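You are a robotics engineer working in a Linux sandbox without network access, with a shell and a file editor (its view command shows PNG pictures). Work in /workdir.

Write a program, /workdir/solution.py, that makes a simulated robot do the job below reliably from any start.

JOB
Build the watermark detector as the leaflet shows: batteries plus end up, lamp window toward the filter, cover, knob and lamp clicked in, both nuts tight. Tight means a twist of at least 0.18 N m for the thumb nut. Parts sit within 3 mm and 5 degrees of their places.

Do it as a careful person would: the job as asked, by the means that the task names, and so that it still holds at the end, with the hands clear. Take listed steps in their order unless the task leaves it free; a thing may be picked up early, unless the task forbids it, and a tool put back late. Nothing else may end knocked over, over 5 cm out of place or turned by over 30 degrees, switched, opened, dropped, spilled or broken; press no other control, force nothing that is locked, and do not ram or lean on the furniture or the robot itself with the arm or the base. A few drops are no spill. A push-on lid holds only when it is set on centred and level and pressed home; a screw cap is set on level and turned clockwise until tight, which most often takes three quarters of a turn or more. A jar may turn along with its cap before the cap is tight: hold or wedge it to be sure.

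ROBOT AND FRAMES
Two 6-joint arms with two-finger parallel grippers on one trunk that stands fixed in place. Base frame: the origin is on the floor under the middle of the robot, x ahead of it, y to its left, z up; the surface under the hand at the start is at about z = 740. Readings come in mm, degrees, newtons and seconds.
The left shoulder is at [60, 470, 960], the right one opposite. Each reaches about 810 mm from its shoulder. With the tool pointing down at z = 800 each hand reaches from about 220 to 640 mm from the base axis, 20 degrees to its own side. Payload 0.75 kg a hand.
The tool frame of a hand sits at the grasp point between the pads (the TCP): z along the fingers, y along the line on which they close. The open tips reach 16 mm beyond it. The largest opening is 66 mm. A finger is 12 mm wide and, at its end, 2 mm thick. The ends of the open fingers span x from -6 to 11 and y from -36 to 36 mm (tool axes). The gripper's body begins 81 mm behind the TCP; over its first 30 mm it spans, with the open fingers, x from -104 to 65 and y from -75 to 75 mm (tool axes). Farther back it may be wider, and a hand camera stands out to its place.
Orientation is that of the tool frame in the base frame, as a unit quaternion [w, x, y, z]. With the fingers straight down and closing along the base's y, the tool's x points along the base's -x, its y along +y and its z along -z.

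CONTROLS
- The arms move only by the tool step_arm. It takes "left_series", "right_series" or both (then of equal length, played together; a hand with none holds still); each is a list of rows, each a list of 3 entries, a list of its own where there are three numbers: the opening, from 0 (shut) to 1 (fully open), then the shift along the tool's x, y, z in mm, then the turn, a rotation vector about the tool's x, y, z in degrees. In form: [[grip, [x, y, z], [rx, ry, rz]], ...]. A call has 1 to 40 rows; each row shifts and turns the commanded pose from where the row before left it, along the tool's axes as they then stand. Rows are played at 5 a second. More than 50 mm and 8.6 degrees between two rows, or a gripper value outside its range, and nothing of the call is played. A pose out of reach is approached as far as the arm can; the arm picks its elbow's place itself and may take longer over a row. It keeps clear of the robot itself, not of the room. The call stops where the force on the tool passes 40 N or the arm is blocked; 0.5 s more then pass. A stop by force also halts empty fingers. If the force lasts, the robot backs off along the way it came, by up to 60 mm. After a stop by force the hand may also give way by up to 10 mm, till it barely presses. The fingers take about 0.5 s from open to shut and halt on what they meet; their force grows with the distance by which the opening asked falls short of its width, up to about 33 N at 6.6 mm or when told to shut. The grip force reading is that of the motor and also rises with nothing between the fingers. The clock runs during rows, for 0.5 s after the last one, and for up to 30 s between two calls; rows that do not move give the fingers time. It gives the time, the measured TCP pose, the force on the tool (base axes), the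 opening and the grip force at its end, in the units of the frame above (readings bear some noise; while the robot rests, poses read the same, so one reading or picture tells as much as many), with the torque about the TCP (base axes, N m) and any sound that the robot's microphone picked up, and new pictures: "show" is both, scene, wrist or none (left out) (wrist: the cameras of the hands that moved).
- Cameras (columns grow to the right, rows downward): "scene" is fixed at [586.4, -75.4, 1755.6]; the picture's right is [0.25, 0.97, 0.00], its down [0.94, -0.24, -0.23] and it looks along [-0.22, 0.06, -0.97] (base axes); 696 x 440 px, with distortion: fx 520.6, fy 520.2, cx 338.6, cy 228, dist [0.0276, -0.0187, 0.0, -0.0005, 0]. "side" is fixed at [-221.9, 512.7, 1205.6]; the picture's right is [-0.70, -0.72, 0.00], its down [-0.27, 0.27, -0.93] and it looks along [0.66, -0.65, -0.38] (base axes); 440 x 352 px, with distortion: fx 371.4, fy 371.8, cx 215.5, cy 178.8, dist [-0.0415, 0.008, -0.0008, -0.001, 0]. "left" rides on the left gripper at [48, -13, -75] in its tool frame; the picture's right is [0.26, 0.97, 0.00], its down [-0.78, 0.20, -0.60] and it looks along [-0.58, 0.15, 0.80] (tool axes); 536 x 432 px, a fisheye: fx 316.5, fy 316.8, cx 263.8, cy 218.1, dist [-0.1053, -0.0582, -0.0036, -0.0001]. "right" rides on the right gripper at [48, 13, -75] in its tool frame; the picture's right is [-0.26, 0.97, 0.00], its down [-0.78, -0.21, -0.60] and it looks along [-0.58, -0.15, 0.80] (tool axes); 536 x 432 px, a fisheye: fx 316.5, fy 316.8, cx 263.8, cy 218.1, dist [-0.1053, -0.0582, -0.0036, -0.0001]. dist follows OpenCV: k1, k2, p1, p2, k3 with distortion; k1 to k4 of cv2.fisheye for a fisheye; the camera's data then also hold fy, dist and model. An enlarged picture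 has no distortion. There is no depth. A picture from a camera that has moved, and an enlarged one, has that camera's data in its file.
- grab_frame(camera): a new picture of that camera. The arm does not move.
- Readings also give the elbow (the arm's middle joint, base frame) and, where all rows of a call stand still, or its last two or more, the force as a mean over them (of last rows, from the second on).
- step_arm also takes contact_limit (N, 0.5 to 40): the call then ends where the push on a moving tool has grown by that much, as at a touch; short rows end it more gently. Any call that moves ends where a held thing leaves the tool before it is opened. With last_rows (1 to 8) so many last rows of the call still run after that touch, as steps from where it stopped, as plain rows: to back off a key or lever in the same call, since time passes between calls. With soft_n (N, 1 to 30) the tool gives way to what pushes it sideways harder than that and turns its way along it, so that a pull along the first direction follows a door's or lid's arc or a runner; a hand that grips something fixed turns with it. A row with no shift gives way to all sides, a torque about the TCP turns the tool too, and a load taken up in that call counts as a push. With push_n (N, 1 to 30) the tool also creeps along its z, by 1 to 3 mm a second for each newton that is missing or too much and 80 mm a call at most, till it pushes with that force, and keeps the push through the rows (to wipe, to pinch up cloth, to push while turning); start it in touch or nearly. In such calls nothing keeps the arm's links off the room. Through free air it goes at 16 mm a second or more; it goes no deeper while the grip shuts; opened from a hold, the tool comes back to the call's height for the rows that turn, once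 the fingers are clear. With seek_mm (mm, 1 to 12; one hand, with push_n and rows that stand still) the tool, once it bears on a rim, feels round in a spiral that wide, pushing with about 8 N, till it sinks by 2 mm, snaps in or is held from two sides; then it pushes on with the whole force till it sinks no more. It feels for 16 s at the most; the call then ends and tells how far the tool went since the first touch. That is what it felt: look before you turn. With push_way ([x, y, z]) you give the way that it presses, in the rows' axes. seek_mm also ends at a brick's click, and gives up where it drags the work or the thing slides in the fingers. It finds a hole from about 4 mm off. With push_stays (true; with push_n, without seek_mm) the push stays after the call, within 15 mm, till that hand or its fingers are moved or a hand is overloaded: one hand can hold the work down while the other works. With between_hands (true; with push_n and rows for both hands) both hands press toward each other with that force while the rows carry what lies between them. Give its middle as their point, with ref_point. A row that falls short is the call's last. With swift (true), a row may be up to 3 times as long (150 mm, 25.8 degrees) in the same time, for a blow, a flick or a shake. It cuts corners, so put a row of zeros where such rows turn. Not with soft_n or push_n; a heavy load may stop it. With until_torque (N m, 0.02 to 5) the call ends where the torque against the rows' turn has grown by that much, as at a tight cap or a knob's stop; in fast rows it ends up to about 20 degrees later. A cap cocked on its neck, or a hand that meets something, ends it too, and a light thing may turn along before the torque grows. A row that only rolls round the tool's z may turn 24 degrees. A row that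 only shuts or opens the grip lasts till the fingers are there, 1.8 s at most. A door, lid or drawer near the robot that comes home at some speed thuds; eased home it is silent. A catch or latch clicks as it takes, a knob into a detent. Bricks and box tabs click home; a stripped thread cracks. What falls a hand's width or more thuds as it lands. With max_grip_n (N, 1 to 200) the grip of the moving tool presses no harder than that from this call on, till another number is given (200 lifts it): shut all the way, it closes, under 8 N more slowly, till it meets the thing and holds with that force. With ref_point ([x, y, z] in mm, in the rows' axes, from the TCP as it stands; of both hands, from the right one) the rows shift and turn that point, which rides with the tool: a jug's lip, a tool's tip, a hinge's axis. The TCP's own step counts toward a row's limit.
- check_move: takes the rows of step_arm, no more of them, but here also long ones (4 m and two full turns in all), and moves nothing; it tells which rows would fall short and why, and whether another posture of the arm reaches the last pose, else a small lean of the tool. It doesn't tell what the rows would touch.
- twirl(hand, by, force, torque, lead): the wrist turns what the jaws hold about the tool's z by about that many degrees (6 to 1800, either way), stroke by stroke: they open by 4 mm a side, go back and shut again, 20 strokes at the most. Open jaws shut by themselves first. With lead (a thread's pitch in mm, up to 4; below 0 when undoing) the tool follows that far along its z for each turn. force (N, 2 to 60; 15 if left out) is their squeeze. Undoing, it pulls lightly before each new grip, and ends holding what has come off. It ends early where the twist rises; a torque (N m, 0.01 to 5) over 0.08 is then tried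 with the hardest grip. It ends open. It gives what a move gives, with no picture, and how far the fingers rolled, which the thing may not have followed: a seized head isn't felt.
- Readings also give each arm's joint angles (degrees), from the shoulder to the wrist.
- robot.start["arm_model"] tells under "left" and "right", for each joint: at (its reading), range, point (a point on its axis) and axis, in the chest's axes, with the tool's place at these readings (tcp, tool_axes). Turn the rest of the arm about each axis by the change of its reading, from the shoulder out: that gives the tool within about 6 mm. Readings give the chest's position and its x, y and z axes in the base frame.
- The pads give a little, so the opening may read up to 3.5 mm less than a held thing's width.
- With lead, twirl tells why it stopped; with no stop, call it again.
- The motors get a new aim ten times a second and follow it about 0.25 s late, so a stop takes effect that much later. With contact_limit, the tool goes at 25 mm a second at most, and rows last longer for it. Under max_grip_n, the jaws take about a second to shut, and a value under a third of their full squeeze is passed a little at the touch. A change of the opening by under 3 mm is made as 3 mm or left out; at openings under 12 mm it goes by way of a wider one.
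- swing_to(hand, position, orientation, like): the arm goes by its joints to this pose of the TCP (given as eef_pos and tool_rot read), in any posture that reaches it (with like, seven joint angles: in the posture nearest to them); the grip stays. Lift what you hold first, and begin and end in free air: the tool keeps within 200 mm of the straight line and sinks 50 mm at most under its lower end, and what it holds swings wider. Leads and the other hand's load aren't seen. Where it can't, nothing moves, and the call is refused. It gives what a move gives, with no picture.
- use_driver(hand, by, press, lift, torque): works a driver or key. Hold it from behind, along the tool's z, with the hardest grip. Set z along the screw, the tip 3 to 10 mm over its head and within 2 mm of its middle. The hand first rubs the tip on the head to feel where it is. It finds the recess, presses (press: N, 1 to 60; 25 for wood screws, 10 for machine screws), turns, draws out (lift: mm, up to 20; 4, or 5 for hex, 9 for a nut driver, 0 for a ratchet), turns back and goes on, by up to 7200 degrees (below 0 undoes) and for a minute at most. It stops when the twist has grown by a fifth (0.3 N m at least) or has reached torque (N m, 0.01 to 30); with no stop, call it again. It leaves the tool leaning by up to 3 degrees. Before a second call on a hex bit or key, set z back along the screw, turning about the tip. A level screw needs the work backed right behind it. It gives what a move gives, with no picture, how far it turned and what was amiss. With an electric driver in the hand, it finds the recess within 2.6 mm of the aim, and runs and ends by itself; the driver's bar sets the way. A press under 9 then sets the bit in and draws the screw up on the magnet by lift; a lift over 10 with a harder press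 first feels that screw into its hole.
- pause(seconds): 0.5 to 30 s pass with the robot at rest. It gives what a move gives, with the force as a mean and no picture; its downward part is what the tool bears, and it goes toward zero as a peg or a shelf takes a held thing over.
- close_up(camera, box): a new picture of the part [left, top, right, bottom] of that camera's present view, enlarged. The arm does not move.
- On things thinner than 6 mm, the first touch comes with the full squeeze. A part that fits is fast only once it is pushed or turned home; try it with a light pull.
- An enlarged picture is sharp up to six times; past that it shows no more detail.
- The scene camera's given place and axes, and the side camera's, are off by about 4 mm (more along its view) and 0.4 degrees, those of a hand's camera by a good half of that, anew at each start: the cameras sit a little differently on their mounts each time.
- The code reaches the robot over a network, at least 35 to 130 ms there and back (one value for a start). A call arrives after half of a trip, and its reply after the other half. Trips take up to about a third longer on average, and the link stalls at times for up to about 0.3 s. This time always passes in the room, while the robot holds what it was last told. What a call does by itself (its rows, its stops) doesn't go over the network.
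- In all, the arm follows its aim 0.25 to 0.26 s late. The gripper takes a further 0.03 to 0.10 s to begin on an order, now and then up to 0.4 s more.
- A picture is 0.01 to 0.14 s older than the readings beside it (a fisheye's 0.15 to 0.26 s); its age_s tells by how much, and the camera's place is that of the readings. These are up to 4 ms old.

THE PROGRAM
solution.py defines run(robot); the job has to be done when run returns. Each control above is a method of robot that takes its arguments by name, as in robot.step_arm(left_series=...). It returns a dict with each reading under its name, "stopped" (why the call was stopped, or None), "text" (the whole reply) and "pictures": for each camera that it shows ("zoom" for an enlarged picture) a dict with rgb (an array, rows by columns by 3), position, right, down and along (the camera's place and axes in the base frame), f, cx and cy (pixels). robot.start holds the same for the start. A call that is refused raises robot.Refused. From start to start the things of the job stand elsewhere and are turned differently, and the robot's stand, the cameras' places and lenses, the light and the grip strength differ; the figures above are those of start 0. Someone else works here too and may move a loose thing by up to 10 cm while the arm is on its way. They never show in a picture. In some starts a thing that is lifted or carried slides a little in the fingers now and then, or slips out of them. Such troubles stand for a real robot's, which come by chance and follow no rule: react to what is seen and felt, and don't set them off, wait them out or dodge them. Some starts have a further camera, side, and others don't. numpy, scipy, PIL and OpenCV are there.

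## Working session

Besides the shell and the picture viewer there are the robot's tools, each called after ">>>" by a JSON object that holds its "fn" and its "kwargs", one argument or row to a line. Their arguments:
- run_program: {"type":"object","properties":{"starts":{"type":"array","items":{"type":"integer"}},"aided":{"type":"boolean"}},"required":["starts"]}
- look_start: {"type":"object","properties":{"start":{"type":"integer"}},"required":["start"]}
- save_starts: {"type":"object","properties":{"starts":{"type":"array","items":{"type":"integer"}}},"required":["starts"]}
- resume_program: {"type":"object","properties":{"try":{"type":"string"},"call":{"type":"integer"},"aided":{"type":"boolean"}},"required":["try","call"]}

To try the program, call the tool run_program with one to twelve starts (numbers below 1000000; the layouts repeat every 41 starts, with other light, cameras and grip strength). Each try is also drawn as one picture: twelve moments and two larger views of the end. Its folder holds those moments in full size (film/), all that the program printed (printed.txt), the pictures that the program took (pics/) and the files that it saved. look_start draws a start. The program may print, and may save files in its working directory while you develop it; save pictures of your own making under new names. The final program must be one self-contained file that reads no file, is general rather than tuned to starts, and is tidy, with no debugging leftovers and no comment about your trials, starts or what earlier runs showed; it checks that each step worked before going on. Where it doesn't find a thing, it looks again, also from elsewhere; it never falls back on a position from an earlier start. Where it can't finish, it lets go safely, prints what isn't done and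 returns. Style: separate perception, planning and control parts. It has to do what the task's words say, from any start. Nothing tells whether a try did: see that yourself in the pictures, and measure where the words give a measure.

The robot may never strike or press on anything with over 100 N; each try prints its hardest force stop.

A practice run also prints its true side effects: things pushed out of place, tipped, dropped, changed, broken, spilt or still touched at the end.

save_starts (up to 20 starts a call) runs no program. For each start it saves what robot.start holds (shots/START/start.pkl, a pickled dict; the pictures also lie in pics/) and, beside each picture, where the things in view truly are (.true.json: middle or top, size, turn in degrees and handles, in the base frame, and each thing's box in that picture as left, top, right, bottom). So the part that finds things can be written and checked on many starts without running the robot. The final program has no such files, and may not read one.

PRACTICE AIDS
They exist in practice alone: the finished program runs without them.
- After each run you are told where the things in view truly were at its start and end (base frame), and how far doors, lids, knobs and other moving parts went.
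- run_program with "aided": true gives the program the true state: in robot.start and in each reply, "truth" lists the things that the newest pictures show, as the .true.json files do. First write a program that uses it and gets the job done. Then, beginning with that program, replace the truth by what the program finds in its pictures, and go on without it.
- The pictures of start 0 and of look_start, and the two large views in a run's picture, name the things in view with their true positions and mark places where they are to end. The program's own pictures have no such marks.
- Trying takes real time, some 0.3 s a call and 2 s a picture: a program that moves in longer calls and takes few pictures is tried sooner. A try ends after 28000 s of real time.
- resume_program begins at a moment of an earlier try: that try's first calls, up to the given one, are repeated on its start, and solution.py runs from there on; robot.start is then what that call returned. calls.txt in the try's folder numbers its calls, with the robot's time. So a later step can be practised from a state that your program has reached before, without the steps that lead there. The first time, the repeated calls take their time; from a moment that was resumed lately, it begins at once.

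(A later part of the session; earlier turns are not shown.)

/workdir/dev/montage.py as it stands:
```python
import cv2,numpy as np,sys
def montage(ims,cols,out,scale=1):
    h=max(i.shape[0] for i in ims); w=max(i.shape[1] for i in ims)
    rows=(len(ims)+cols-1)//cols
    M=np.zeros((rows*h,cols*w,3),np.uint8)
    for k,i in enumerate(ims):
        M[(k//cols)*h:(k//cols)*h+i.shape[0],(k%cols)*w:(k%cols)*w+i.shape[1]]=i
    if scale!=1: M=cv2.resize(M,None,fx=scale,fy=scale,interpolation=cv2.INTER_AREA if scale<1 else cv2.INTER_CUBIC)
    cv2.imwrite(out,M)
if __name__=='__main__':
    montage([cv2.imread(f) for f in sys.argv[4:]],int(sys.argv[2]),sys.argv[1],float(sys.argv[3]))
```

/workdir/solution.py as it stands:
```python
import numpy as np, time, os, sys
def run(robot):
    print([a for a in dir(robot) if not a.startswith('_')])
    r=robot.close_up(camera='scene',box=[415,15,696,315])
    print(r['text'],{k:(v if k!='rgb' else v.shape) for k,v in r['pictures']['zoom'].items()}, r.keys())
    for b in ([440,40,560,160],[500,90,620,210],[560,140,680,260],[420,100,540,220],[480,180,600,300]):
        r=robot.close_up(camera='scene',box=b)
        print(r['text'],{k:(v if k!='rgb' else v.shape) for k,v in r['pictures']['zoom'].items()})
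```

View /workdir/view/m.png

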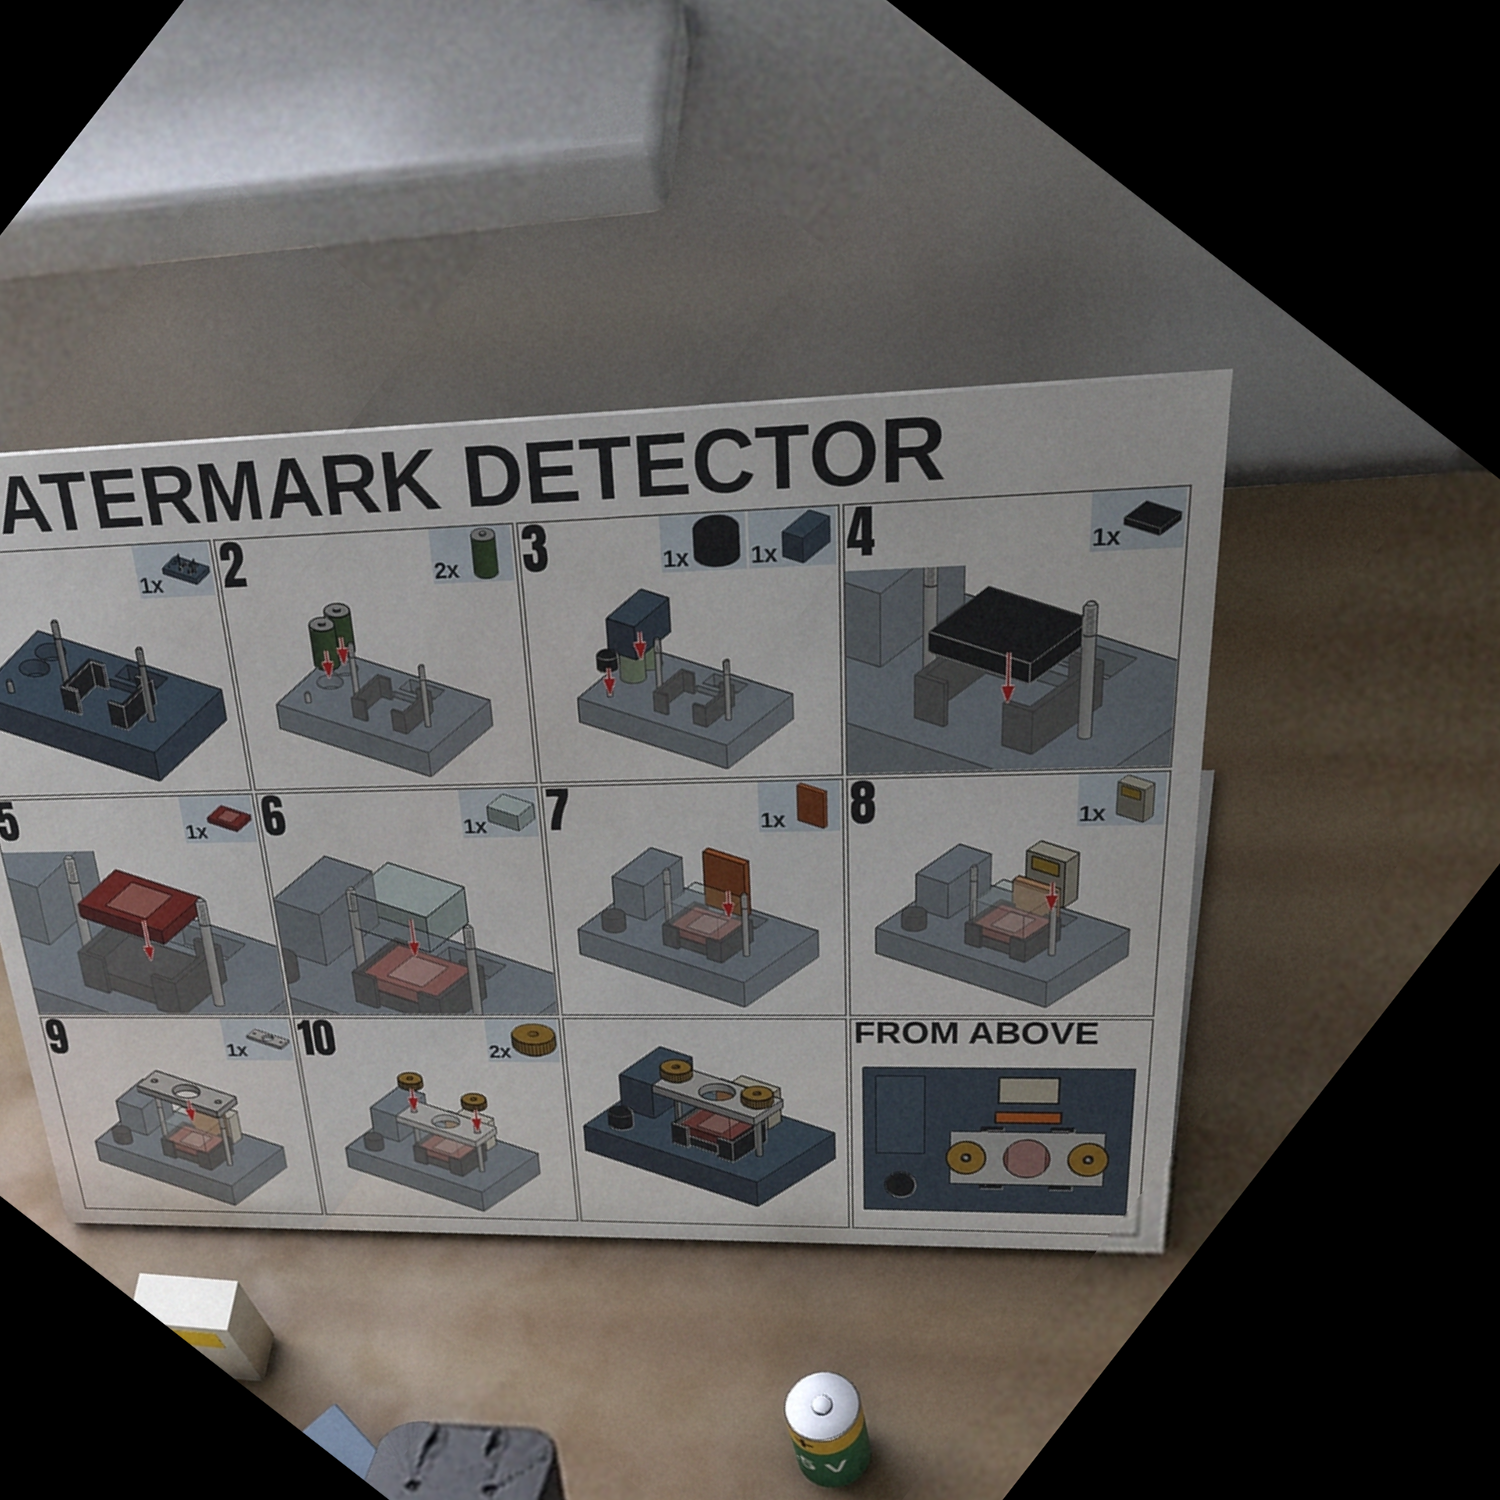

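View /workdir/runs/003_start1/film.png

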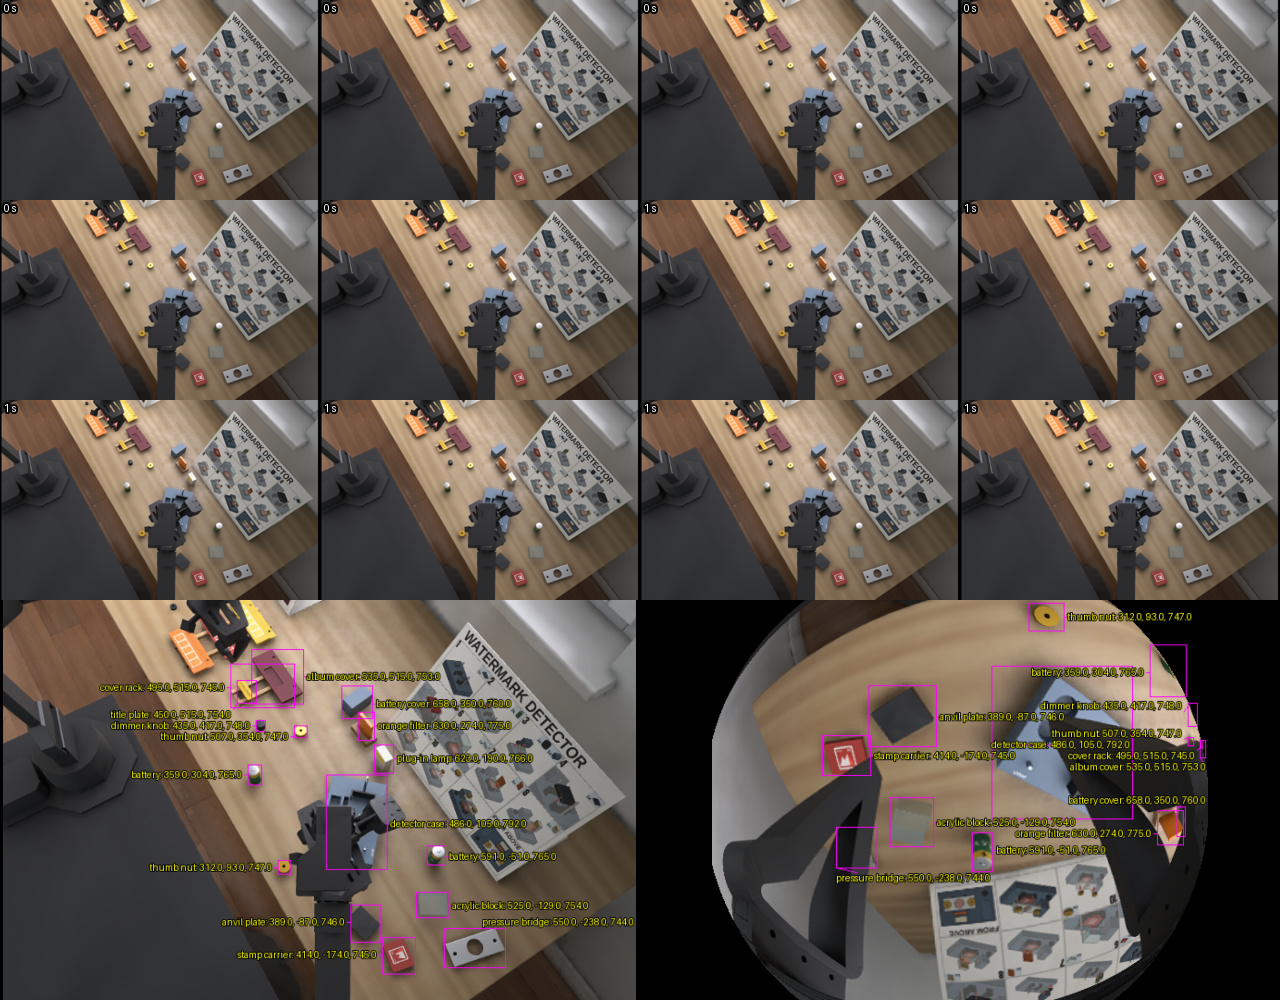

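```bash
cd /workdir; cat > dev/truth.py <<'E'
import json,glob,numpy as np
def truth(s):
    out=[]
    for f in glob.glob(f'/workdir/shots/{s%41}/pics/*.true.json'):
        for x in json.load(open(f))['things']:
            if not any(o['name']==x['name'] and np.linalg.norm(np.subtract(o['centre'],x['centre']))<3 for o in out): out.append(x)
    return out
E
python3 - <<'E'
import sys; sys.path.insert(0,'dev')
from truth import *
import pickle
names=['detector case','anvil plate','stamp carrier','acrylic block','pressure bridge','battery','orange filter','thumb nut','battery cover','plug-in lamp','dimmer knob']
others=set()
for s in range(40):
    t=truth(s); line=f'{s:2d} '
    for n in names:
        for x in t:
            if x['name']==n:
                c=np.array(x['centre'][:2]); dl=np.hypot(*(c-[60,470])); dr=np.hypot(*(c-[60,-470]))
                line+=f"{n.split()[-1][:3]}:{'L' if dl<dr else 'R'}{min(dl,dr):.0f} "
                if n=='detector case': line+=f"({c[0]:.0f},{c[1]:.0f},{x['yaw']:.0f}) "
    for x in t:
        if x['name'] in('title plate','detector leaflet'): line+=f"{x['name'][:3]}{[int(v) for v in x['centre'][:2]]}"+(f"{x['yaw']:.0f}" if 'leaf' in x['name'] else '')
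        if x['name'] not in names: others.add((x['name'],tuple(x['size'])))
    print(line)
print(others)
P=[]
for s in range(40):
    st=pickle.load(open(f'shots/{s}/start.pkl','rb')); p=st['pictures']
    P.append([*p['scene']['position'],p['scene']['f'],p['left']['f'],p['right']['f'],*st['left_eef_pos'],*st['right_eef_pos'],*p['side']['position'],p['side']['f']])
np.set_printoptions(suppress=True,linewidth=200,precision=0)
print(np.min(P,0));print(np.max(P,0))
E
```

```text
 0 cas:R589 (446,-25,-88) pla:R407 car:R447 blo:R330 bri:R415 bat:R503 bat:L584 fil:L580 nut:R540 nut:L496 cov:L486 lam:R639 kno:L419 tit[400, 415]
 1 cas:L561 (486,105,47) pla:R505 car:R461 blo:R577 bri:R542 bat:R676 bat:L342 fil:L603 nut:L453 nut:L462 cov:L610 lam:L629 kno:L379 tit[450, 515]
 2 cas:R574 (511,-115,-177) pla:R450 car:R473 blo:R344 bri:R591 bat:R504 bat:L521 fil:L584 nut:L674 nut:R696 cov:R596 lam:L718 kno:L499 
 3 cas:L630 (515,34,-150) pla:R499 car:R596 blo:R642 bri:R401 bat:L558 bat:R461 fil:L590 nut:L491 nut:R471 cov:L326 lam:L468 kno:L570 tit[450, 465]
 4 cas:R553 (449,-77,-89) pla:R390 car:R497 blo:R374 bri:R296 bat:L546 bat:L647 fil:L522 nut:L413 nut:L447 cov:R682 lam:L476 kno:L546 tit[400, 365]
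 5 cas:L586 (504,87,-59) pla:R365 car:R636 blo:R601 bri:R394 bat:R585 bat:L529 fil:L488 nut:R504 nut:R513 cov:L360 lam:L662 kno:L444 tit[400, 465]
 6 cas:R580 (456,-46,168) pla:R321 car:R435 blo:L499 bri:R545 bat:L559 bat:L483 fil:L430 nut:R411 nut:L408 cov:L309 lam:L528 kno:L464 tit[400, 415]
 7 cas:R618 (534,-73,-139) pla:R587 car:R320 blo:R446 bri:R458 bat:L453 bat:L568 fil:L609 nut:L399 nut:R545 cov:L457 lam:R509 kno:L491 
 8 cas:R528 (402,-68,-159) pla:R608 car:R323 blo:R389 bri:R520 bat:L320 bat:L506 fil:L620 nut:L483 nut:R445 cov:L408 lam:L517 kno:L357 
 9 cas:R598 (573,-163,-74) pla:R455 car:R356 blo:R486 bri:R608 bat:L513 bat:R473 fil:L692 nut:L489 nut:R558 cov:R374 lam:L648 kno:L584 tit[450, 265]
10 cas:R642 (500,-2,52) pla:R421 car:R375 blo:R304 bri:R554 bat:R518 bat:L419 fil:L539 nut:L541 nut:L468 cov:L579 lam:L459 kno:R470 tit[400, 415]
11 cas:L554 (406,37,-87) pla:R412 car:R384 blo:L390 bri:R512 bat:L310 bat:L606 fil:L493 nut:L501 nut:R310 cov:R632 lam:L420 kno:L583 det[711, -21]-88tit[350, 465]
12 cas:R615 (572,-129,174) pla:R487 car:R338 blo:R404 bri:R538 bat:L631 bat:R524 fil:L655 nut:R629 nut:L562 cov:L455 lam:R461 kno:L593 
13 cas:R544 (414,-57,-81) pla:L487 car:R380 blo:R618 bri:R518 bat:L431 bat:L371 fil:L542 nut:R338 nut:R386 cov:L502 lam:R658 kno:R373 tit[400, 365]
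14 cas:R425 (380,-190,115) pla:L560 car:R428 blo:R616 bri:R606 bat:L664 bat:L450 fil:L588 nut:L482 nut:R350 cov:L632 lam:R581 kno:L396 tit[450, 365]
15 cas:L648 (521,14,-87) pla:R445 car:R550 blo:R628 bri:R391 bat:L466 bat:L512 fil:L705 nut:L688 nut:R359 cov:L381 lam:L495 kno:L515 tit[450, 415]
16 cas:L609 (463,14,107) pla:R436 car:R530 blo:R332 bri:R507 bat:R494 bat:L615 fil:L559 nut:R484 nut:L401 cov:L462 lam:L546 kno:L412 tit[400, 415]
17 cas:R562 (488,-106,-22) pla:L500 car:R399 blo:R468 bri:R428 bat:L483 bat:L436 fil:L610 nut:L357 nut:L380 cov:L541 lam:L497 kno:L425 tit[400, 415]
18 cas:L579 (425,21,-94) pla:R424 car:R480 blo:R485 bri:R593 bat:L369 bat:L412 fil:L636 nut:L414 nut:L515 cov:L433 lam:L584 kno:L335 tit[400, 465]
19 cas:L564 (457,69,-90) pla:L640 car:R508 blo:R409 bri:R433 bat:L503 bat:R584 fil:L406 nut:L384 nut:R645 cov:L574 lam:L506 kno:L395 det[735, 45]-90tit[400, 515]
20 cas:L511 (432,119,75) pla:L435 car:R345 blo:R446 bri:R529 bat:R512 bat:L647 fil:L490 nut:L315 nut:R438 cov:L402 lam:L314 kno:L289 
21 cas:R573 (466,-66,83) pla:R500 car:R326 blo:R569 bri:R398 bat:L442 bat:R697 fil:L514 nut:L498 nut:L376 cov:L506 lam:R497 kno:L545 tit[400, 415]det[773, -21]-80
22 cas:L572 (459,60,-113) pla:R537 car:R388 blo:L511 bri:R473 bat:L678 bat:L322 fil:L628 nut:L328 nut:R479 cov:L376 lam:L486 kno:L450 tit[400, 465]
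23 cas:L559 (417,40,13) pla:R404 car:R695 blo:R586 bri:R618 bat:L403 bat:L402 fil:L475 nut:R562 nut:L676 cov:L567 lam:L355 kno:L589 tit[450, 465]
24 cas:L633 (505,20,-90) pla:R530 car:R384 blo:R437 bri:R558 bat:L523 bat:L656 fil:L602 nut:L559 nut:L399 cov:L462 lam:L532 kno:R636 det[774, -95]-84tit[450, 465]
25 cas:L562 (455,70,-90) pla:R408 car:R550 blo:R539 bri:R659 bat:L627 bat:L514 fil:L608 nut:L431 nut:L350 cov:L620 lam:L385 kno:R531 tit[400, 515]
26 cas:L655 (545,30,-168) pla:R435 car:R534 blo:R411 bri:R608 bat:L454 bat:L520 fil:L500 nut:L358 nut:R446 cov:L623 lam:L626 kno:L534 
27 cas:R605 (485,-40,178) pla:R426 car:R417 blo:L589 bri:R647 bat:L459 bat:L509 fil:L515 nut:R544 nut:R505 cov:L387 lam:L555 kno:L458 det[744, 78]-79
28 cas:L579 (462,53,-84) pla:R575 car:R502 blo:R439 bri:R386 bat:L328 bat:L671 fil:L596 nut:R374 nut:R570 cov:L405 lam:L479 kno:R467 tit[400, 415]
29 cas:R543 (497,-147,154) pla:R384 car:R328 blo:R505 bri:R306 bat:R548 bat:L608 fil:L493 nut:L373 nut:L502 cov:L392 lam:L446 kno:L550 tit[400, 365]
30 cas:R576 (470,-65,-5) pla:R408 car:R455 blo:R506 bri:R613 bat:R692 bat:L464 fil:L582 nut:L474 nut:R519 cov:L429 lam:L696 kno:L529 tit[450, 365]
31 cas:L569 (439,45,40) pla:R474 car:R364 blo:R402 bri:R463 bat:L322 bat:L468 fil:L467 nut:R349 nut:L386 cov:L250 lam:L375 kno:L460 tit[350, 515]
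32 cas:R586 (501,-84,-91) pla:R404 car:R387 blo:R631 bri:R499 bat:R444 bat:L563 fil:L663 nut:R534 nut:R483 cov:L487 lam:L485 kno:L634 det[775, -187]-97
33 cas:R584 (504,-91,-121) pla:R263 car:R359 blo:R369 bri:R467 bat:L648 bat:L454 fil:L513 nut:R470 nut:L508 cov:L448 lam:L377 kno:L589 det[760, -138]-96tit[400, 315]
34 cas:R591 (464,-38,-84) pla:R429 car:R505 blo:R492 bri:R616 bat:L632 bat:L448 fil:L595 nut:L518 nut:R465 cov:L433 lam:L539 kno:L535 tit[450, 465]
35 cas:R446 (457,-267,-88) pla:R268 car:R223 blo:R523 bri:R437 bat:R517 bat:L545 fil:L709 nut:R467 nut:R481 cov:R562 lam:R601 kno:R376 tit[400, 215]
36 cas:L636 (510,20,6) pla:R390 car:R524 blo:R468 bri:R554 bat:R614 bat:R553 fil:L663 nut:L511 nut:R441 cov:L356 lam:L572 kno:L501 tit[400, 415]
37 cas:R519 (491,-181,-95) pla:R338 car:R380 blo:R505 bri:R471 bat:R378 bat:L420 fil:L573 nut:R684 nut:L628 cov:R566 lam:L733 kno:L544 tit[450, 265]
38 cas:R610 (513,-62,164) pla:R464 car:R493 blo:L567 bri:R412 bat:L440 bat:L487 fil:L592 nut:R545 nut:R319 cov:L489 lam:R595 kno:L566 tit[450, 365]
39 cas:R598 (443,-11,92) pla:R694 car:R453 blo:R463 bri:R328 bat:L434 bat:L603 fil:L592 nut:R539 nut:R568 cov:L422 lam:L470 kno:L678 tit[400, 365]det[746, -161]-94
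{('leaf rack', (74.0, 240.0, 10.0)), ('detector leaflet', (420.0, 193.0, 265.0)), ('title plate', (58.0, 20.0, 9.0)), ('cover rack', (46.0, 150.0, 10.0)), ('filter stand', (60.0, 32.0, 16.0)), ('orange album leaf', (144.0, 56.0, 6.0)), ('red album leaf', (144.0, 56.0, 6.0)), ('album cover', (150.0, 58.0, 7.0))}
[-107. -426. 1711.  401.  316.  316.  262.   58.  962.  264. -370.  960. -793.  403. 1050.  333.]
[ 619.  384. 2157.  600.  316.  316.  452.  709. 1087.  417.    1. 1083.  907. 1581. 1671.  452.]
```

>>> {"fn": "look_start", "kwargs": {
  "start": 9
}}

```text
time_s: 0.0
left_eef_pos: [334.7, 117.2, 1038.5]
left_tool_rot: [-0.005, 0.0, 1.0, 0.006]
left_ft_force: [-0.7, -0.3, -0.8]
left_ft_torque: [0.0, -0.01, -0.04]
left_finger_gap: 66.0
left_grip_force: 0.0
left_joint angles: [52.1, 18.2, 0.0, 69.6, 0.0, 93.1, 52.0]
left_elbow: [152.0, 351.9, 1226.2]
right_eef_pos: [370.7, -193.3, 992.8]
right_tool_rot: [-0.004, -0.001, 1.0, -0.004]
right_ft_force: [-0.5, 0.3, 0.0]
right_ft_torque: [0.02, 0.01, 0.01]
right_finger_gap: 66.0
right_grip_force: 0.1
right_joint angles: [41.7, 12.3, 0.0, 86.9, 0.0, 81.5, 41.6]
right_elbow: [151.2, -389.0, 1240.0]
chest position: [-0.1, 0.0, 959.9]
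chest axes: [[1.0, 0.0, 0.0], [0.0, 1.0, 0.0], [0.0, 0.0, 1.0]]
pictures: runs/004_start9/pics/000_scene.png, runs/004_start9/pics/000_right.png, runs/004_start9/pics/000_left.png, runs/004_start9/pics/000_side.png
```

```bash
cd /workdir; cat > dev/base0.py <<'E'
import numpy as np, time, os, sys, pickle, cv2
from scipy.spatial.transform import Rotation as Rot
def quat2R(q): return Rot.from_quat([q[1],q[2],q[3],q[0]]).as_matrix()
def R2quat(R):
    q=Rot.from_matrix(R).as_quat(); return [float(q[3]),float(q[0]),float(q[1]),float(q[2])]
def Rz(a): return Rot.from_euler('z',a,degrees=True).as_matrix()
def Ry(a): return Rot.from_euler('y',a,degrees=True).as_matrix()
DOWN=np.diag([-1.,1,-1])
def toolR(head,tilt=0): return Rz(head)@Ry(-tilt)@DOWN
def proj(p,X):
    R=np.array([p['right'],p['down'],p['along']]); c=(np.atleast_2d(X)-p['position'])@R.T
    x=c[:,:2]/c[:,2:]; r2=(x**2).sum(1,keepdims=True)
    if p.get('model')=='radial': d=p['dist']; x=x*(1+d[0]*r2+d[1]*r2**2)
    elif p.get('model')=='fisheye':
        d=p['dist']; r=np.sqrt(r2); t=np.arctan(r); x=x/r*t*(1+d[0]*t**2+d[1]*t**4+d[2]*t**6+d[3]*t**8)
    return x*[p['f'],p.get('fy',p['f'])]+[p['cx'],p['cy']]
class Arm:
    def __init__(s,robot,side):
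        s.r=robot; s.side=side; s.read(robot.start); s.cp=s.p.copy(); s.cR=s.R.copy(); s.g=1.0
    def read(s,r):
        s.p=np.array(r[s.side+'_eef_pos']); s.R=quat2R(r[s.side+'_tool_rot']); s.last=r
    def move(s,p,R=None,g=None,step=30,hold=0,**kw):
        R=s.cR if R is None else R; p=np.array(p,float)
        if g is not None: s.g=g
        rv=Rot.from_matrix(s.cR.T@R).as_rotvec(degrees=True)
        n=int(max(1,np.ceil(np.linalg.norm(p-s.cp)/step),np.ceil(np.linalg.norm(rv)/8)))
        rows=[];Rk=s.cR
        for i in range(n):
            rows.append([s.g,(Rk.T@(p-s.cp)/n).tolist(),(rv/n).tolist()]); Rk=Rk@Rot.from_rotvec(rv/n,degrees=True).as_matrix()
        rows+=[[s.g,[0,0,0],[0,0,0]]]*hold
        t=time.time()
        r=s.r.step_arm(**{s.side+'_series':rows},**kw); s.read(r); s.cp=p; s.cR=R
        print(s.side,'cmd',p.round(1),'err',(s.p-p).round(1),'rot',Rot.from_matrix(s.R@R.T).as_rotvec(degrees=True).round(2),'F',r[s.side+'_ft_force'],'gap',r[s.side+'_finger_gap'],r['stopped'],'t',r['time_s'],'real %.1f'%(time.time()-t))
        return r
E
cat dev/base0.py - > solution.py <<'E'
def run(robot):
    print(os.getcwd(),os.listdir('.'),os.cpu_count())
    log=[]
    L=Arm(robot,'left');R=Arm(robot,'right')
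    T=robot.start['truth']; print(T if isinstance(T,dict) else T[0])
    T=T['things'] if isinstance(T,dict) else T
    r=L.move([250,400,1050]);print(r['text'])
    R.move([250,-400,1050])
    for cam in('scene','side'):
      p=robot.start['pictures'][cam]; h,w=p['rgb'].shape[:2]
      for x in T:
        if x['name'] in('title plate','cover rack','filter stand'): continue
        u,v=proj(p,x['centre'])[0]; z=4.2 if 'case' in x['name'] else 6
        t=time.time()
        r=robot.close_up(camera=cam,box=[u-w/2/z,v-h/2/z,u+w/2/z,v+h/2/z]); log.append((cam,x['name'],r))
      print(r['text'],time.time()-t)
    for p,hd,ti in (([400,-60,950],0,0),([400,-60,900],50,0),([420,-60,880],50,20),([400,-60,880],110,0),([380,-100,880],-30,0)):
        r=R.move(p,toolR(hd,ti),hold=2,show='wrist'); log.append(('right','raw',r))
        t=time.time()
        r=robot.close_up(camera='right',box=[118,10,418,250]); log.append(('right','zoom',r))
        print(r['text'],time.time()-t,{k:(v if k!='rgb' else v.shape) for k,v in r['pictures']['zoom'].items()})
    r=R.move([380,-100,900],g=0,hold=4,show='wrist'); log.append(('right','raw',r))
    r=robot.close_up(camera='right',box=[168,100,368,260]); log.append(('right','zoom',r))
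    pickle.dump(log,open('log.pkl','wb'))
E
```

```text
(no output)
```

>>> {"fn": "run_program", "kwargs": {
  "starts": [0],
  "aided": true
}}

```text
start 0: the program ran to its end; ended at 23 s after 40 calls; force stops 0; side effects: none; picture: runs/005_start0/film.png
truly, at the start (base frame, mm): detector case middle [446.0, -25.0, 792.0], turned -88.0 degrees; anvil plate middle [342.0, -177.0, 746.0], turned -68.0 degrees; stamp carrier middle [292.0, -88.0, 745.0], turned 142.0 degrees; acrylic block middle [326.0, -274.0, 754.0], turned 118.0 degrees; pressure bridge middle [440.0, -302.0, 744.0], turned 84.0 degrees; battery middle [272.0, -14.0, 765.0], turned 118.0 degrees; battery middle [534.0, 129.0, 765.0], turned 0.0 degrees; orange filter middle [580.0, 212.0, 775.0], turned -106.0 degrees; thumb nut middle [327.0, -1.0, 747.0], turned 52.0 degrees; thumb nut middle [396.0, 105.0, 747.0], turned -170.0 degrees; battery cover middle [490.0, 244.0, 760.0], turned 95.0 degrees; plug-in lamp middle [583.0, -102.0, 766.0], turned -98.0 degrees; dimmer knob middle [343.0, 161.0, 748.0], turned 134.0 degrees; filter stand middle [580.0, 212.0, 748.0], turned -106.0 degrees; title plate middle [400.0, 415.0, 754.0], turned -90.0 degrees; cover rack middle [445.0, 415.0, 745.0], turned -90.0 degrees
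truly, at the end (base frame, mm): detector case middle [446.0, -25.0, 792.0], turned -88.0 degrees; anvil plate middle [342.0, -177.0, 746.0], turned -68.0 degrees; stamp carrier middle [292.0, -88.0, 745.0], turned 142.0 degrees; acrylic block middle [326.0, -274.0, 754.0], turned 118.0 degrees; pressure bridge middle [440.0, -302.0, 744.0], turned 84.0 degrees; battery middle [272.0, -14.0, 765.0], turned 118.0 degrees; battery middle [534.0, 129.0, 765.0], turned 0.0 degrees; orange filter middle [580.0, 212.0, 775.0], turned -106.0 degrees; thumb nut middle [327.0, -1.0, 747.0], turned 52.0 degrees; thumb nut middle [396.0, 105.0, 747.0], turned -170.0 degrees; battery cover middle [490.0, 244.0, 760.0], turned 95.0 degrees; plug-in lamp middle [583.0, -102.0, 766.0], turned -98.0 degrees; dimmer knob middle [343.0, 161.0, 748.0], turned 134.0 degrees; title plate middle [400.0, 415.0, 754.0], turned -90.0 degrees; cover rack middle [445.0, 415.0, 745.0], turned -90.0 degrees; orange album leaf middle [343.0, 595.0, 753.0], turned -90.0 degrees
None t 5.2 real 1.6
6.00 times; it has an f, cx and cy of its own 0.9079339504241943
5.90 times; it has an f, cx and cy of its own 0.543198823928833
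right cmd [400. -60. 950.] err [ 1.5 -1.9  1.3] rot [ 0.    0.   -0.11] F [-5.1, -4.8, -2.0] gap 65.9 None t 10.2 real 3.7
1.04 times; it has an f, cx and cy of its own 1.7661914825439453 {'position': array([ 354. ,  -48.4, 1026.3]), 'right': array([2.569e-01, 9.664e-01, 5.000e-04]), 'down': array([ 0.7751, -0.2064,  0.5973]), 'along': array([ 0.5774, -0.1531, -0.802 ]), 'f': 329.9, 'cx': 253.5, 'cy': 439.4, 'age_s': 0.182, 'rgb': (536, 536, 3)}
right cmd [400. -60. 900.] err [1.9 1.1 5.3] rot [ 0.25 -0.26 -0.46] F [-2.1, -2.6, 0.9] gap 65.9 None t 12.6 real 3.1
1.04 times; it has an f, cx and cy of its own 1.5124473571777344 {'position': array([361.4, -86.5, 979.6]), 'right': array([-0.571 ,  0.8209,  0.0022]), 'down': array([0.656 , 0.4547, 0.6025]), 'along': array([ 0.4936,  0.3455, -0.7982]), 'f': 329.9, 'cx': 253.5, 'cy': 439.4, 'age_s': 0.17, 'rgb': (536, 536, 3)}
right cmd [420. -60. 880.] err [ -1.6   0.6 -14.8] rot [-1.34  1.34  0.1 ] F [2.8, 4.7, -0.2] gap 65.9 None t 14.2 real 2.8
1.04 times; it has an f, cx and cy of its own 1.5612711906433105 {'position': array([ 365. , -103.1,  921.6]), 'right': array([-0.586 ,  0.8061,  0.0822]), 'down': array([0.5122, 0.2898, 0.8084]), 'along': array([ 0.6279,  0.5158, -0.5828]), 'f': 329.9, 'cx': 253.5, 'cy': 439.4, 'age_s': 0.171, 'rgb': (536, 536, 3)}
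right cmd [400. -60. 880.] err [ 0.5 -0.8  2.8] rot [ 0.39  0.15 -0.37] F [-3.9, -5.4, -0.4] gap 65.9 None t 16.9 real 4.1
1.04 times; it has an f, cx and cy of its own 1.8080878257751465 {'position': array([ 405.2, -109.7,  957.5]), 'right': array([-9.965e-01, -8.380e-02, -4.000e-04]), 'down': array([-0.0671,  0.7953,  0.6024]), 'along': array([-0.0502,  0.6003, -0.7981]), 'f': 329.9, 'cx': 253.5, 'cy': 439.4, 'age_s': 0.159, 'rgb': (536, 536, 3)}
right cmd [ 380. -100.  880.] err [ -0.8  -0.5 -12.4] rot [-1.04  0.99  0.34] F [4.3, 3.7, -1.2] gap 65.9 None t 21.5 real 4.1
1.04 times; it has an f, cx and cy of its own 1.5781705379486084 {'position': array([345.8, -63.6, 942.4]), 'right': array([ 0.7011,  0.7126, -0.0244]), 'down': array([ 0.5823, -0.5525,  0.5963]), 'along': array([ 0.4115, -0.4323, -0.8023]), 'f': 329.9, 'cx': 253.5, 'cy': 439.4, 'age_s': 0.162, 'rgb': (536, 536, 3)}
right cmd [ 380. -100.  900.] err [ -2.4  -2.7 -16.3] rot [-1.53  1.36 -0.27] F [-0.7, -0.2, -2.0] gap 0.0 None t 23.1 real 2.8
```

View /workdir/runs/004_start9/pics/000_scene.png

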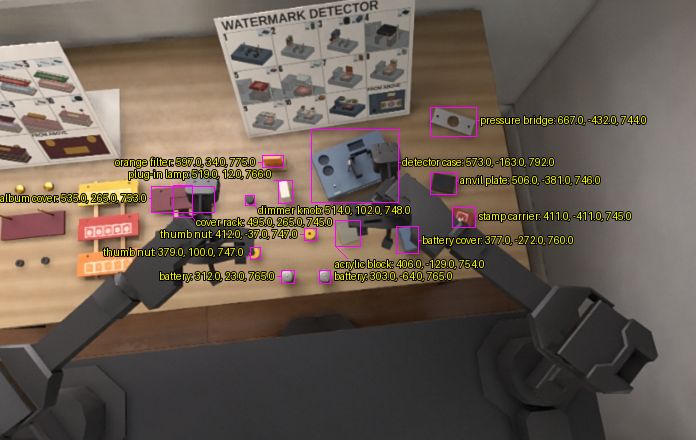

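```bash
cd /workdir; head -c 1500 runs/005_start0/printed.txt; ls runs/005_start0 runs/005_start0/pics | head -20; python3 - <<'E'
import pickle,sys,cv2
sys.path.insert(0,'dev')
from montage import montage
log=pickle.load(open('runs/005_start0/log.pkl','rb'))
def im(r): return list(r['pictures'].values())[0]['rgb'][...,::-1]
montage([im(r)[110:330,238:458] for c,n,r in log if c=='scene' and 'case' not in n]+[im(r)[66:286,110:330] for c,n,r in log if c=='side' and 'case' not in n],6,'view/m.png',1.2)
montage([im(r) for c,n,r in log if 'case' in n],2,'view/m2.png',1.2)
montage([im(r) for c,n,r in log if c=='right'][4:],4,'view/m3.png',0.8)
E
```

```text
/workdir/runs/005_start0 ['.link', 'solution.py', 'printed.txt', 'pics'] 2
{'name': 'detector case', 'centre': [446.0, -25.0, 792.0], 'size': [184.0, 120.0, 104.0], 'yaw': -88.0, 'tilt': 0, 'foot_top_z': [740.0, 844.0]}
left cmd [ 250.  400. 1050.] err [ 3.1 -3.1 -0.3] rot [-0.69 -0.11 -0.23] F [2.4, -0.6, 1.5] gap 65.9 None t 2.6 real 1.7
time_s: 2.6
left_eef_pos: [253.1, 396.9, 1049.7]
left_tool_rot: [-0.003, 0.003, 1.0, -0.002]
left_ft_force: [2.4, -0.6, 1.5]
left_ft_torque: [-0.04, -0.14, 0.01]
left_finger_gap: 65.9
left_grip_force: 0.0
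left_joint angles: [20.4, -28.8, 0.0, 119.2, 0.3, 89.9, 20.1]
left_elbow: [-26.8, 502.1, 1251.9]
right_eef_pos: [267.4, -114.1, 1083.2]
right_tool_rot: [-0.002, -0.001, 1.0, -0.006]
right_ft_force: [-0.4, -0.1, -0.2]
right_ft_torque: [0.07, -0.01, -0.01]
right_finger_gap: 65.9
right_grip_force: 0.0
right_joint angles: [59.9, 11.3, 0.0, 71.0, -0.2, 98.4, 59.7]
right_elbow: [119.0, -369.2, 1243.1]
left joints allow a turn about the tool's z of: [190.0, -150.0]
chest position: [-0.0, 0.0, 960.0]
chest axes: [[1.0, 0.0, 0.0], [0.0, 1.0, 0.0], [0.0, 0.0, 1.0]]
right cmd [ 250. -400. 1050.] err [ 2.2  2.7 -0.6] rot [0.34 0.   0.11] F [2.2, 0.4, 1.7] gap 65.9 None t 5.2 real 1.6
6.00 times; it has an f, cx and cy of its own 0.9079339504241943
5.90 times; it has an f, cx and cy of its own 0.543198823928833
right cmd [400. -60. 950.] err [ 1.5 -1.9  1.3] rot [ 0.    0.   -0.11] F [-5.1, -4.8, -2.0] gap 65.9 None t 10.2 real 3.7
1.04 times; it has aruns/005_start0:
calls.txt
film
film.png
log.pkl
pics
printed.txt
solution.py

runs/005_start0/pics:
000_left.json
000_left.png
000_right.json
000_right.png
000_scene.json
000_scene.png
000_side.json
000_side.png
004_zoom.json
004_zoom.png
```

View /workdir/view/m.png

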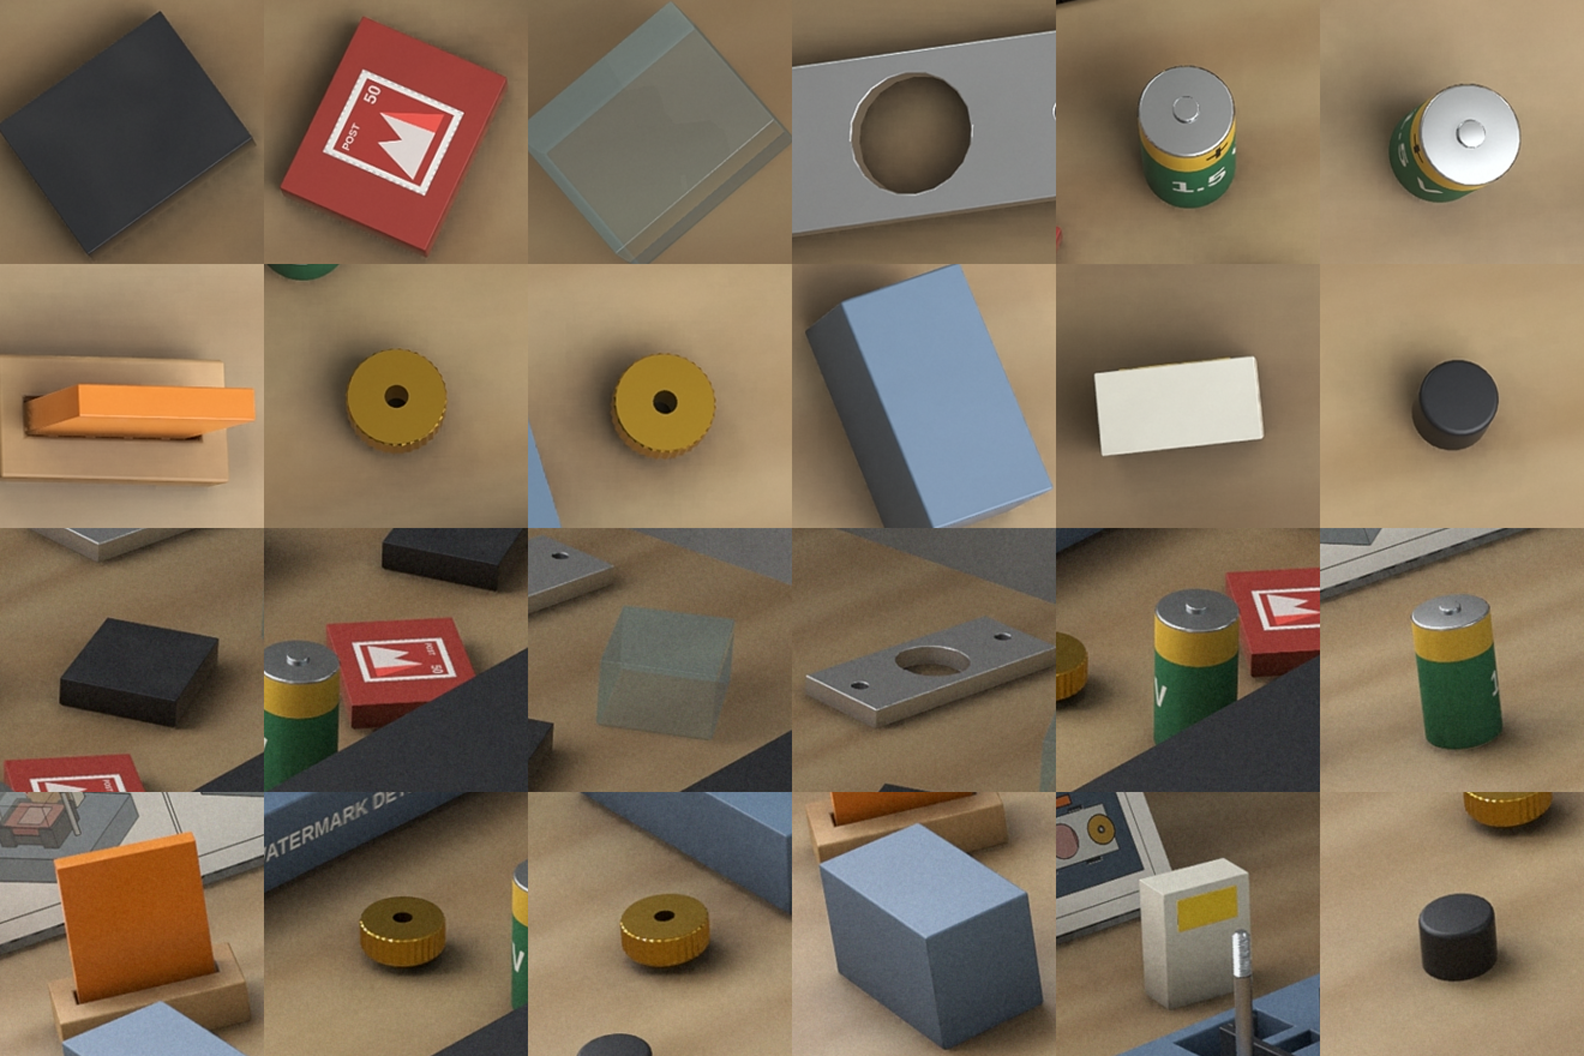

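View /workdir/view/m2.png

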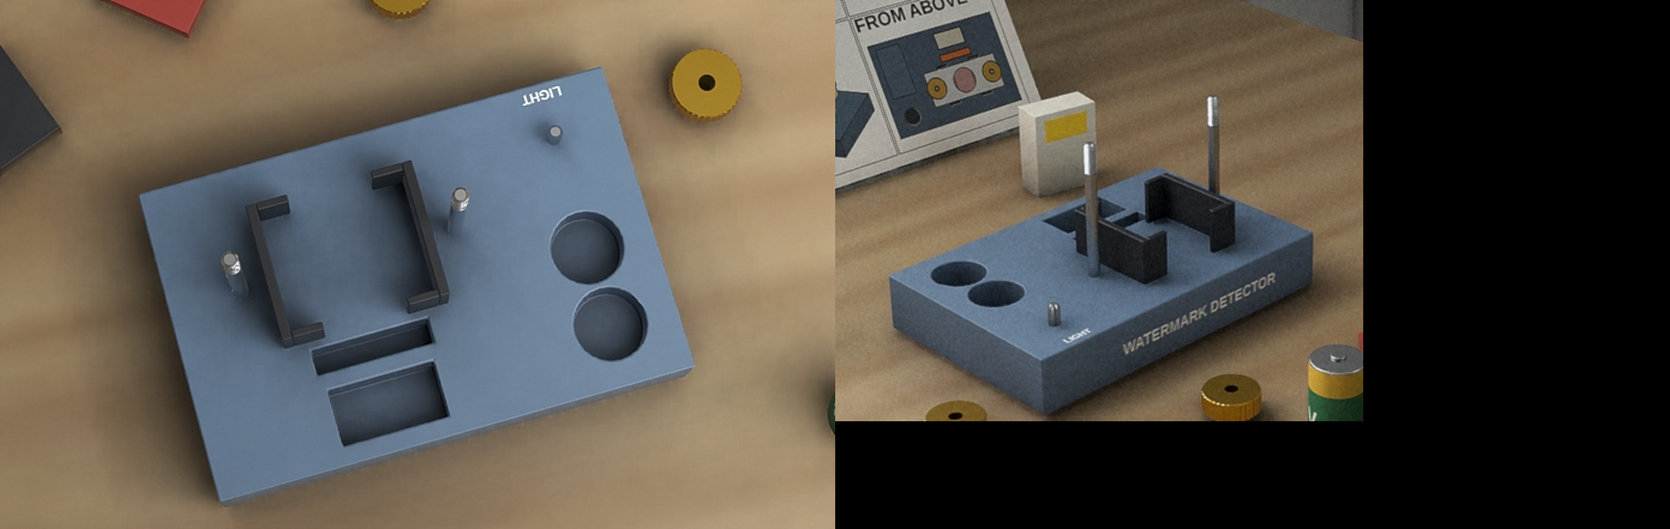

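View /workdir/view/m3.png

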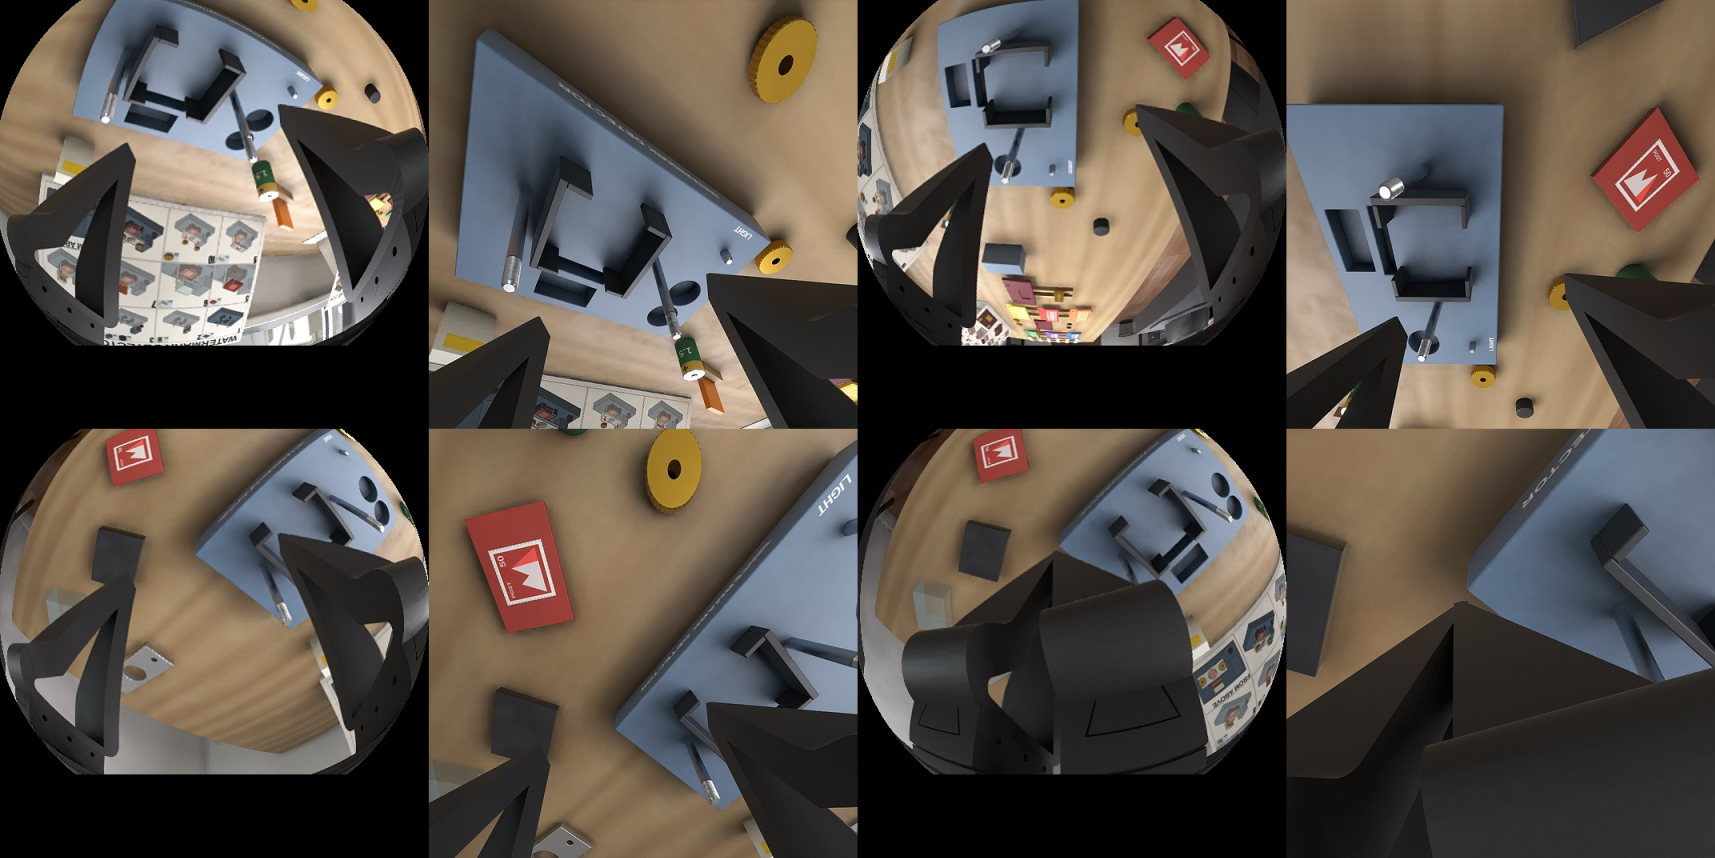

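```bash
cd /workdir; cat dev/base0.py - > solution.py <<'E'
def run(robot):
    print('wall',time.time())
    log=[]
    A={s:Arm(robot,s) for s in('left','right')}
    rng=np.random.default_rng(1)
    so=sys.stdout; sys.stdout=open('moves.txt','w')
    def mv(s,*a,**k):
        r=A[s].move(*a,**k); log.append((s,A[s].cp.copy(),A[s].cR.copy(),r,k))
    for s,sg in(('left',1),('right',-1)):
        p=[250,400*sg,1050]; R=toolR(-20*sg)
        r=robot.swing_to(hand=s,position=p,orientation=R2quat(R)); A[s].cp=np.array(p,float); A[s].cR=R
        log.append((s,A[s].cp.copy(),A[s].cR.copy(),r,{}))
    print(r['text'],file=so)
    case=np.array([x for x in robot.start['truth'] if 'case' in x['name']][0]['centre'])
    for s,sg in(('right',-1),('left',1)):
        sh=np.array([60,470*sg]); d=case[:2]-sh; az=np.degrees(np.arctan2(d[1],d[0]))
        for i in range(14 if s=='right' else 8):
            a=np.radians(az+rng.uniform(-10,10)); rad=rng.uniform(430,560)
            p=[*(sh+rad*np.array([np.cos(a),np.sin(a)])),rng.uniform(910,980)]
            mv(s,p,toolR(az+rng.uniform(-70,70),rng.uniform(-5,25)),hold=2,show='wrist')
        if s=='right':
            p=np.array([380,-80,930.]);R=toolR(50)
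            mv(s,p,R)
            for ax in(2,0):
                for d in [-3]*5+[3]*10+[-1]*3:
                    p=p+d*(np.array([0,0,1.]) if ax==2 else np.array([-.77,.63,0])); mv(s,p,R)
            for i in range(3): mv(s,p,R,hold=4)
            for i in range(30):
                a=np.radians(rng.uniform(0,60)); rad=rng.uniform(250,570)
                p=[*(sh+rad*np.array([np.cos(a),np.sin(a)])),rng.uniform(900,950)]
                mv(s,p,toolR(np.degrees(a)+rng.uniform(-70,70),rng.uniform(-5,30)),step=45)
        mv(s,[250,400*sg,1050],toolR(-20*sg))
    pickle.dump(log,open('log.pkl','wb'))
    sys.stdout=so
    print('wall',time.time())
E
```

```text
(no output)
```

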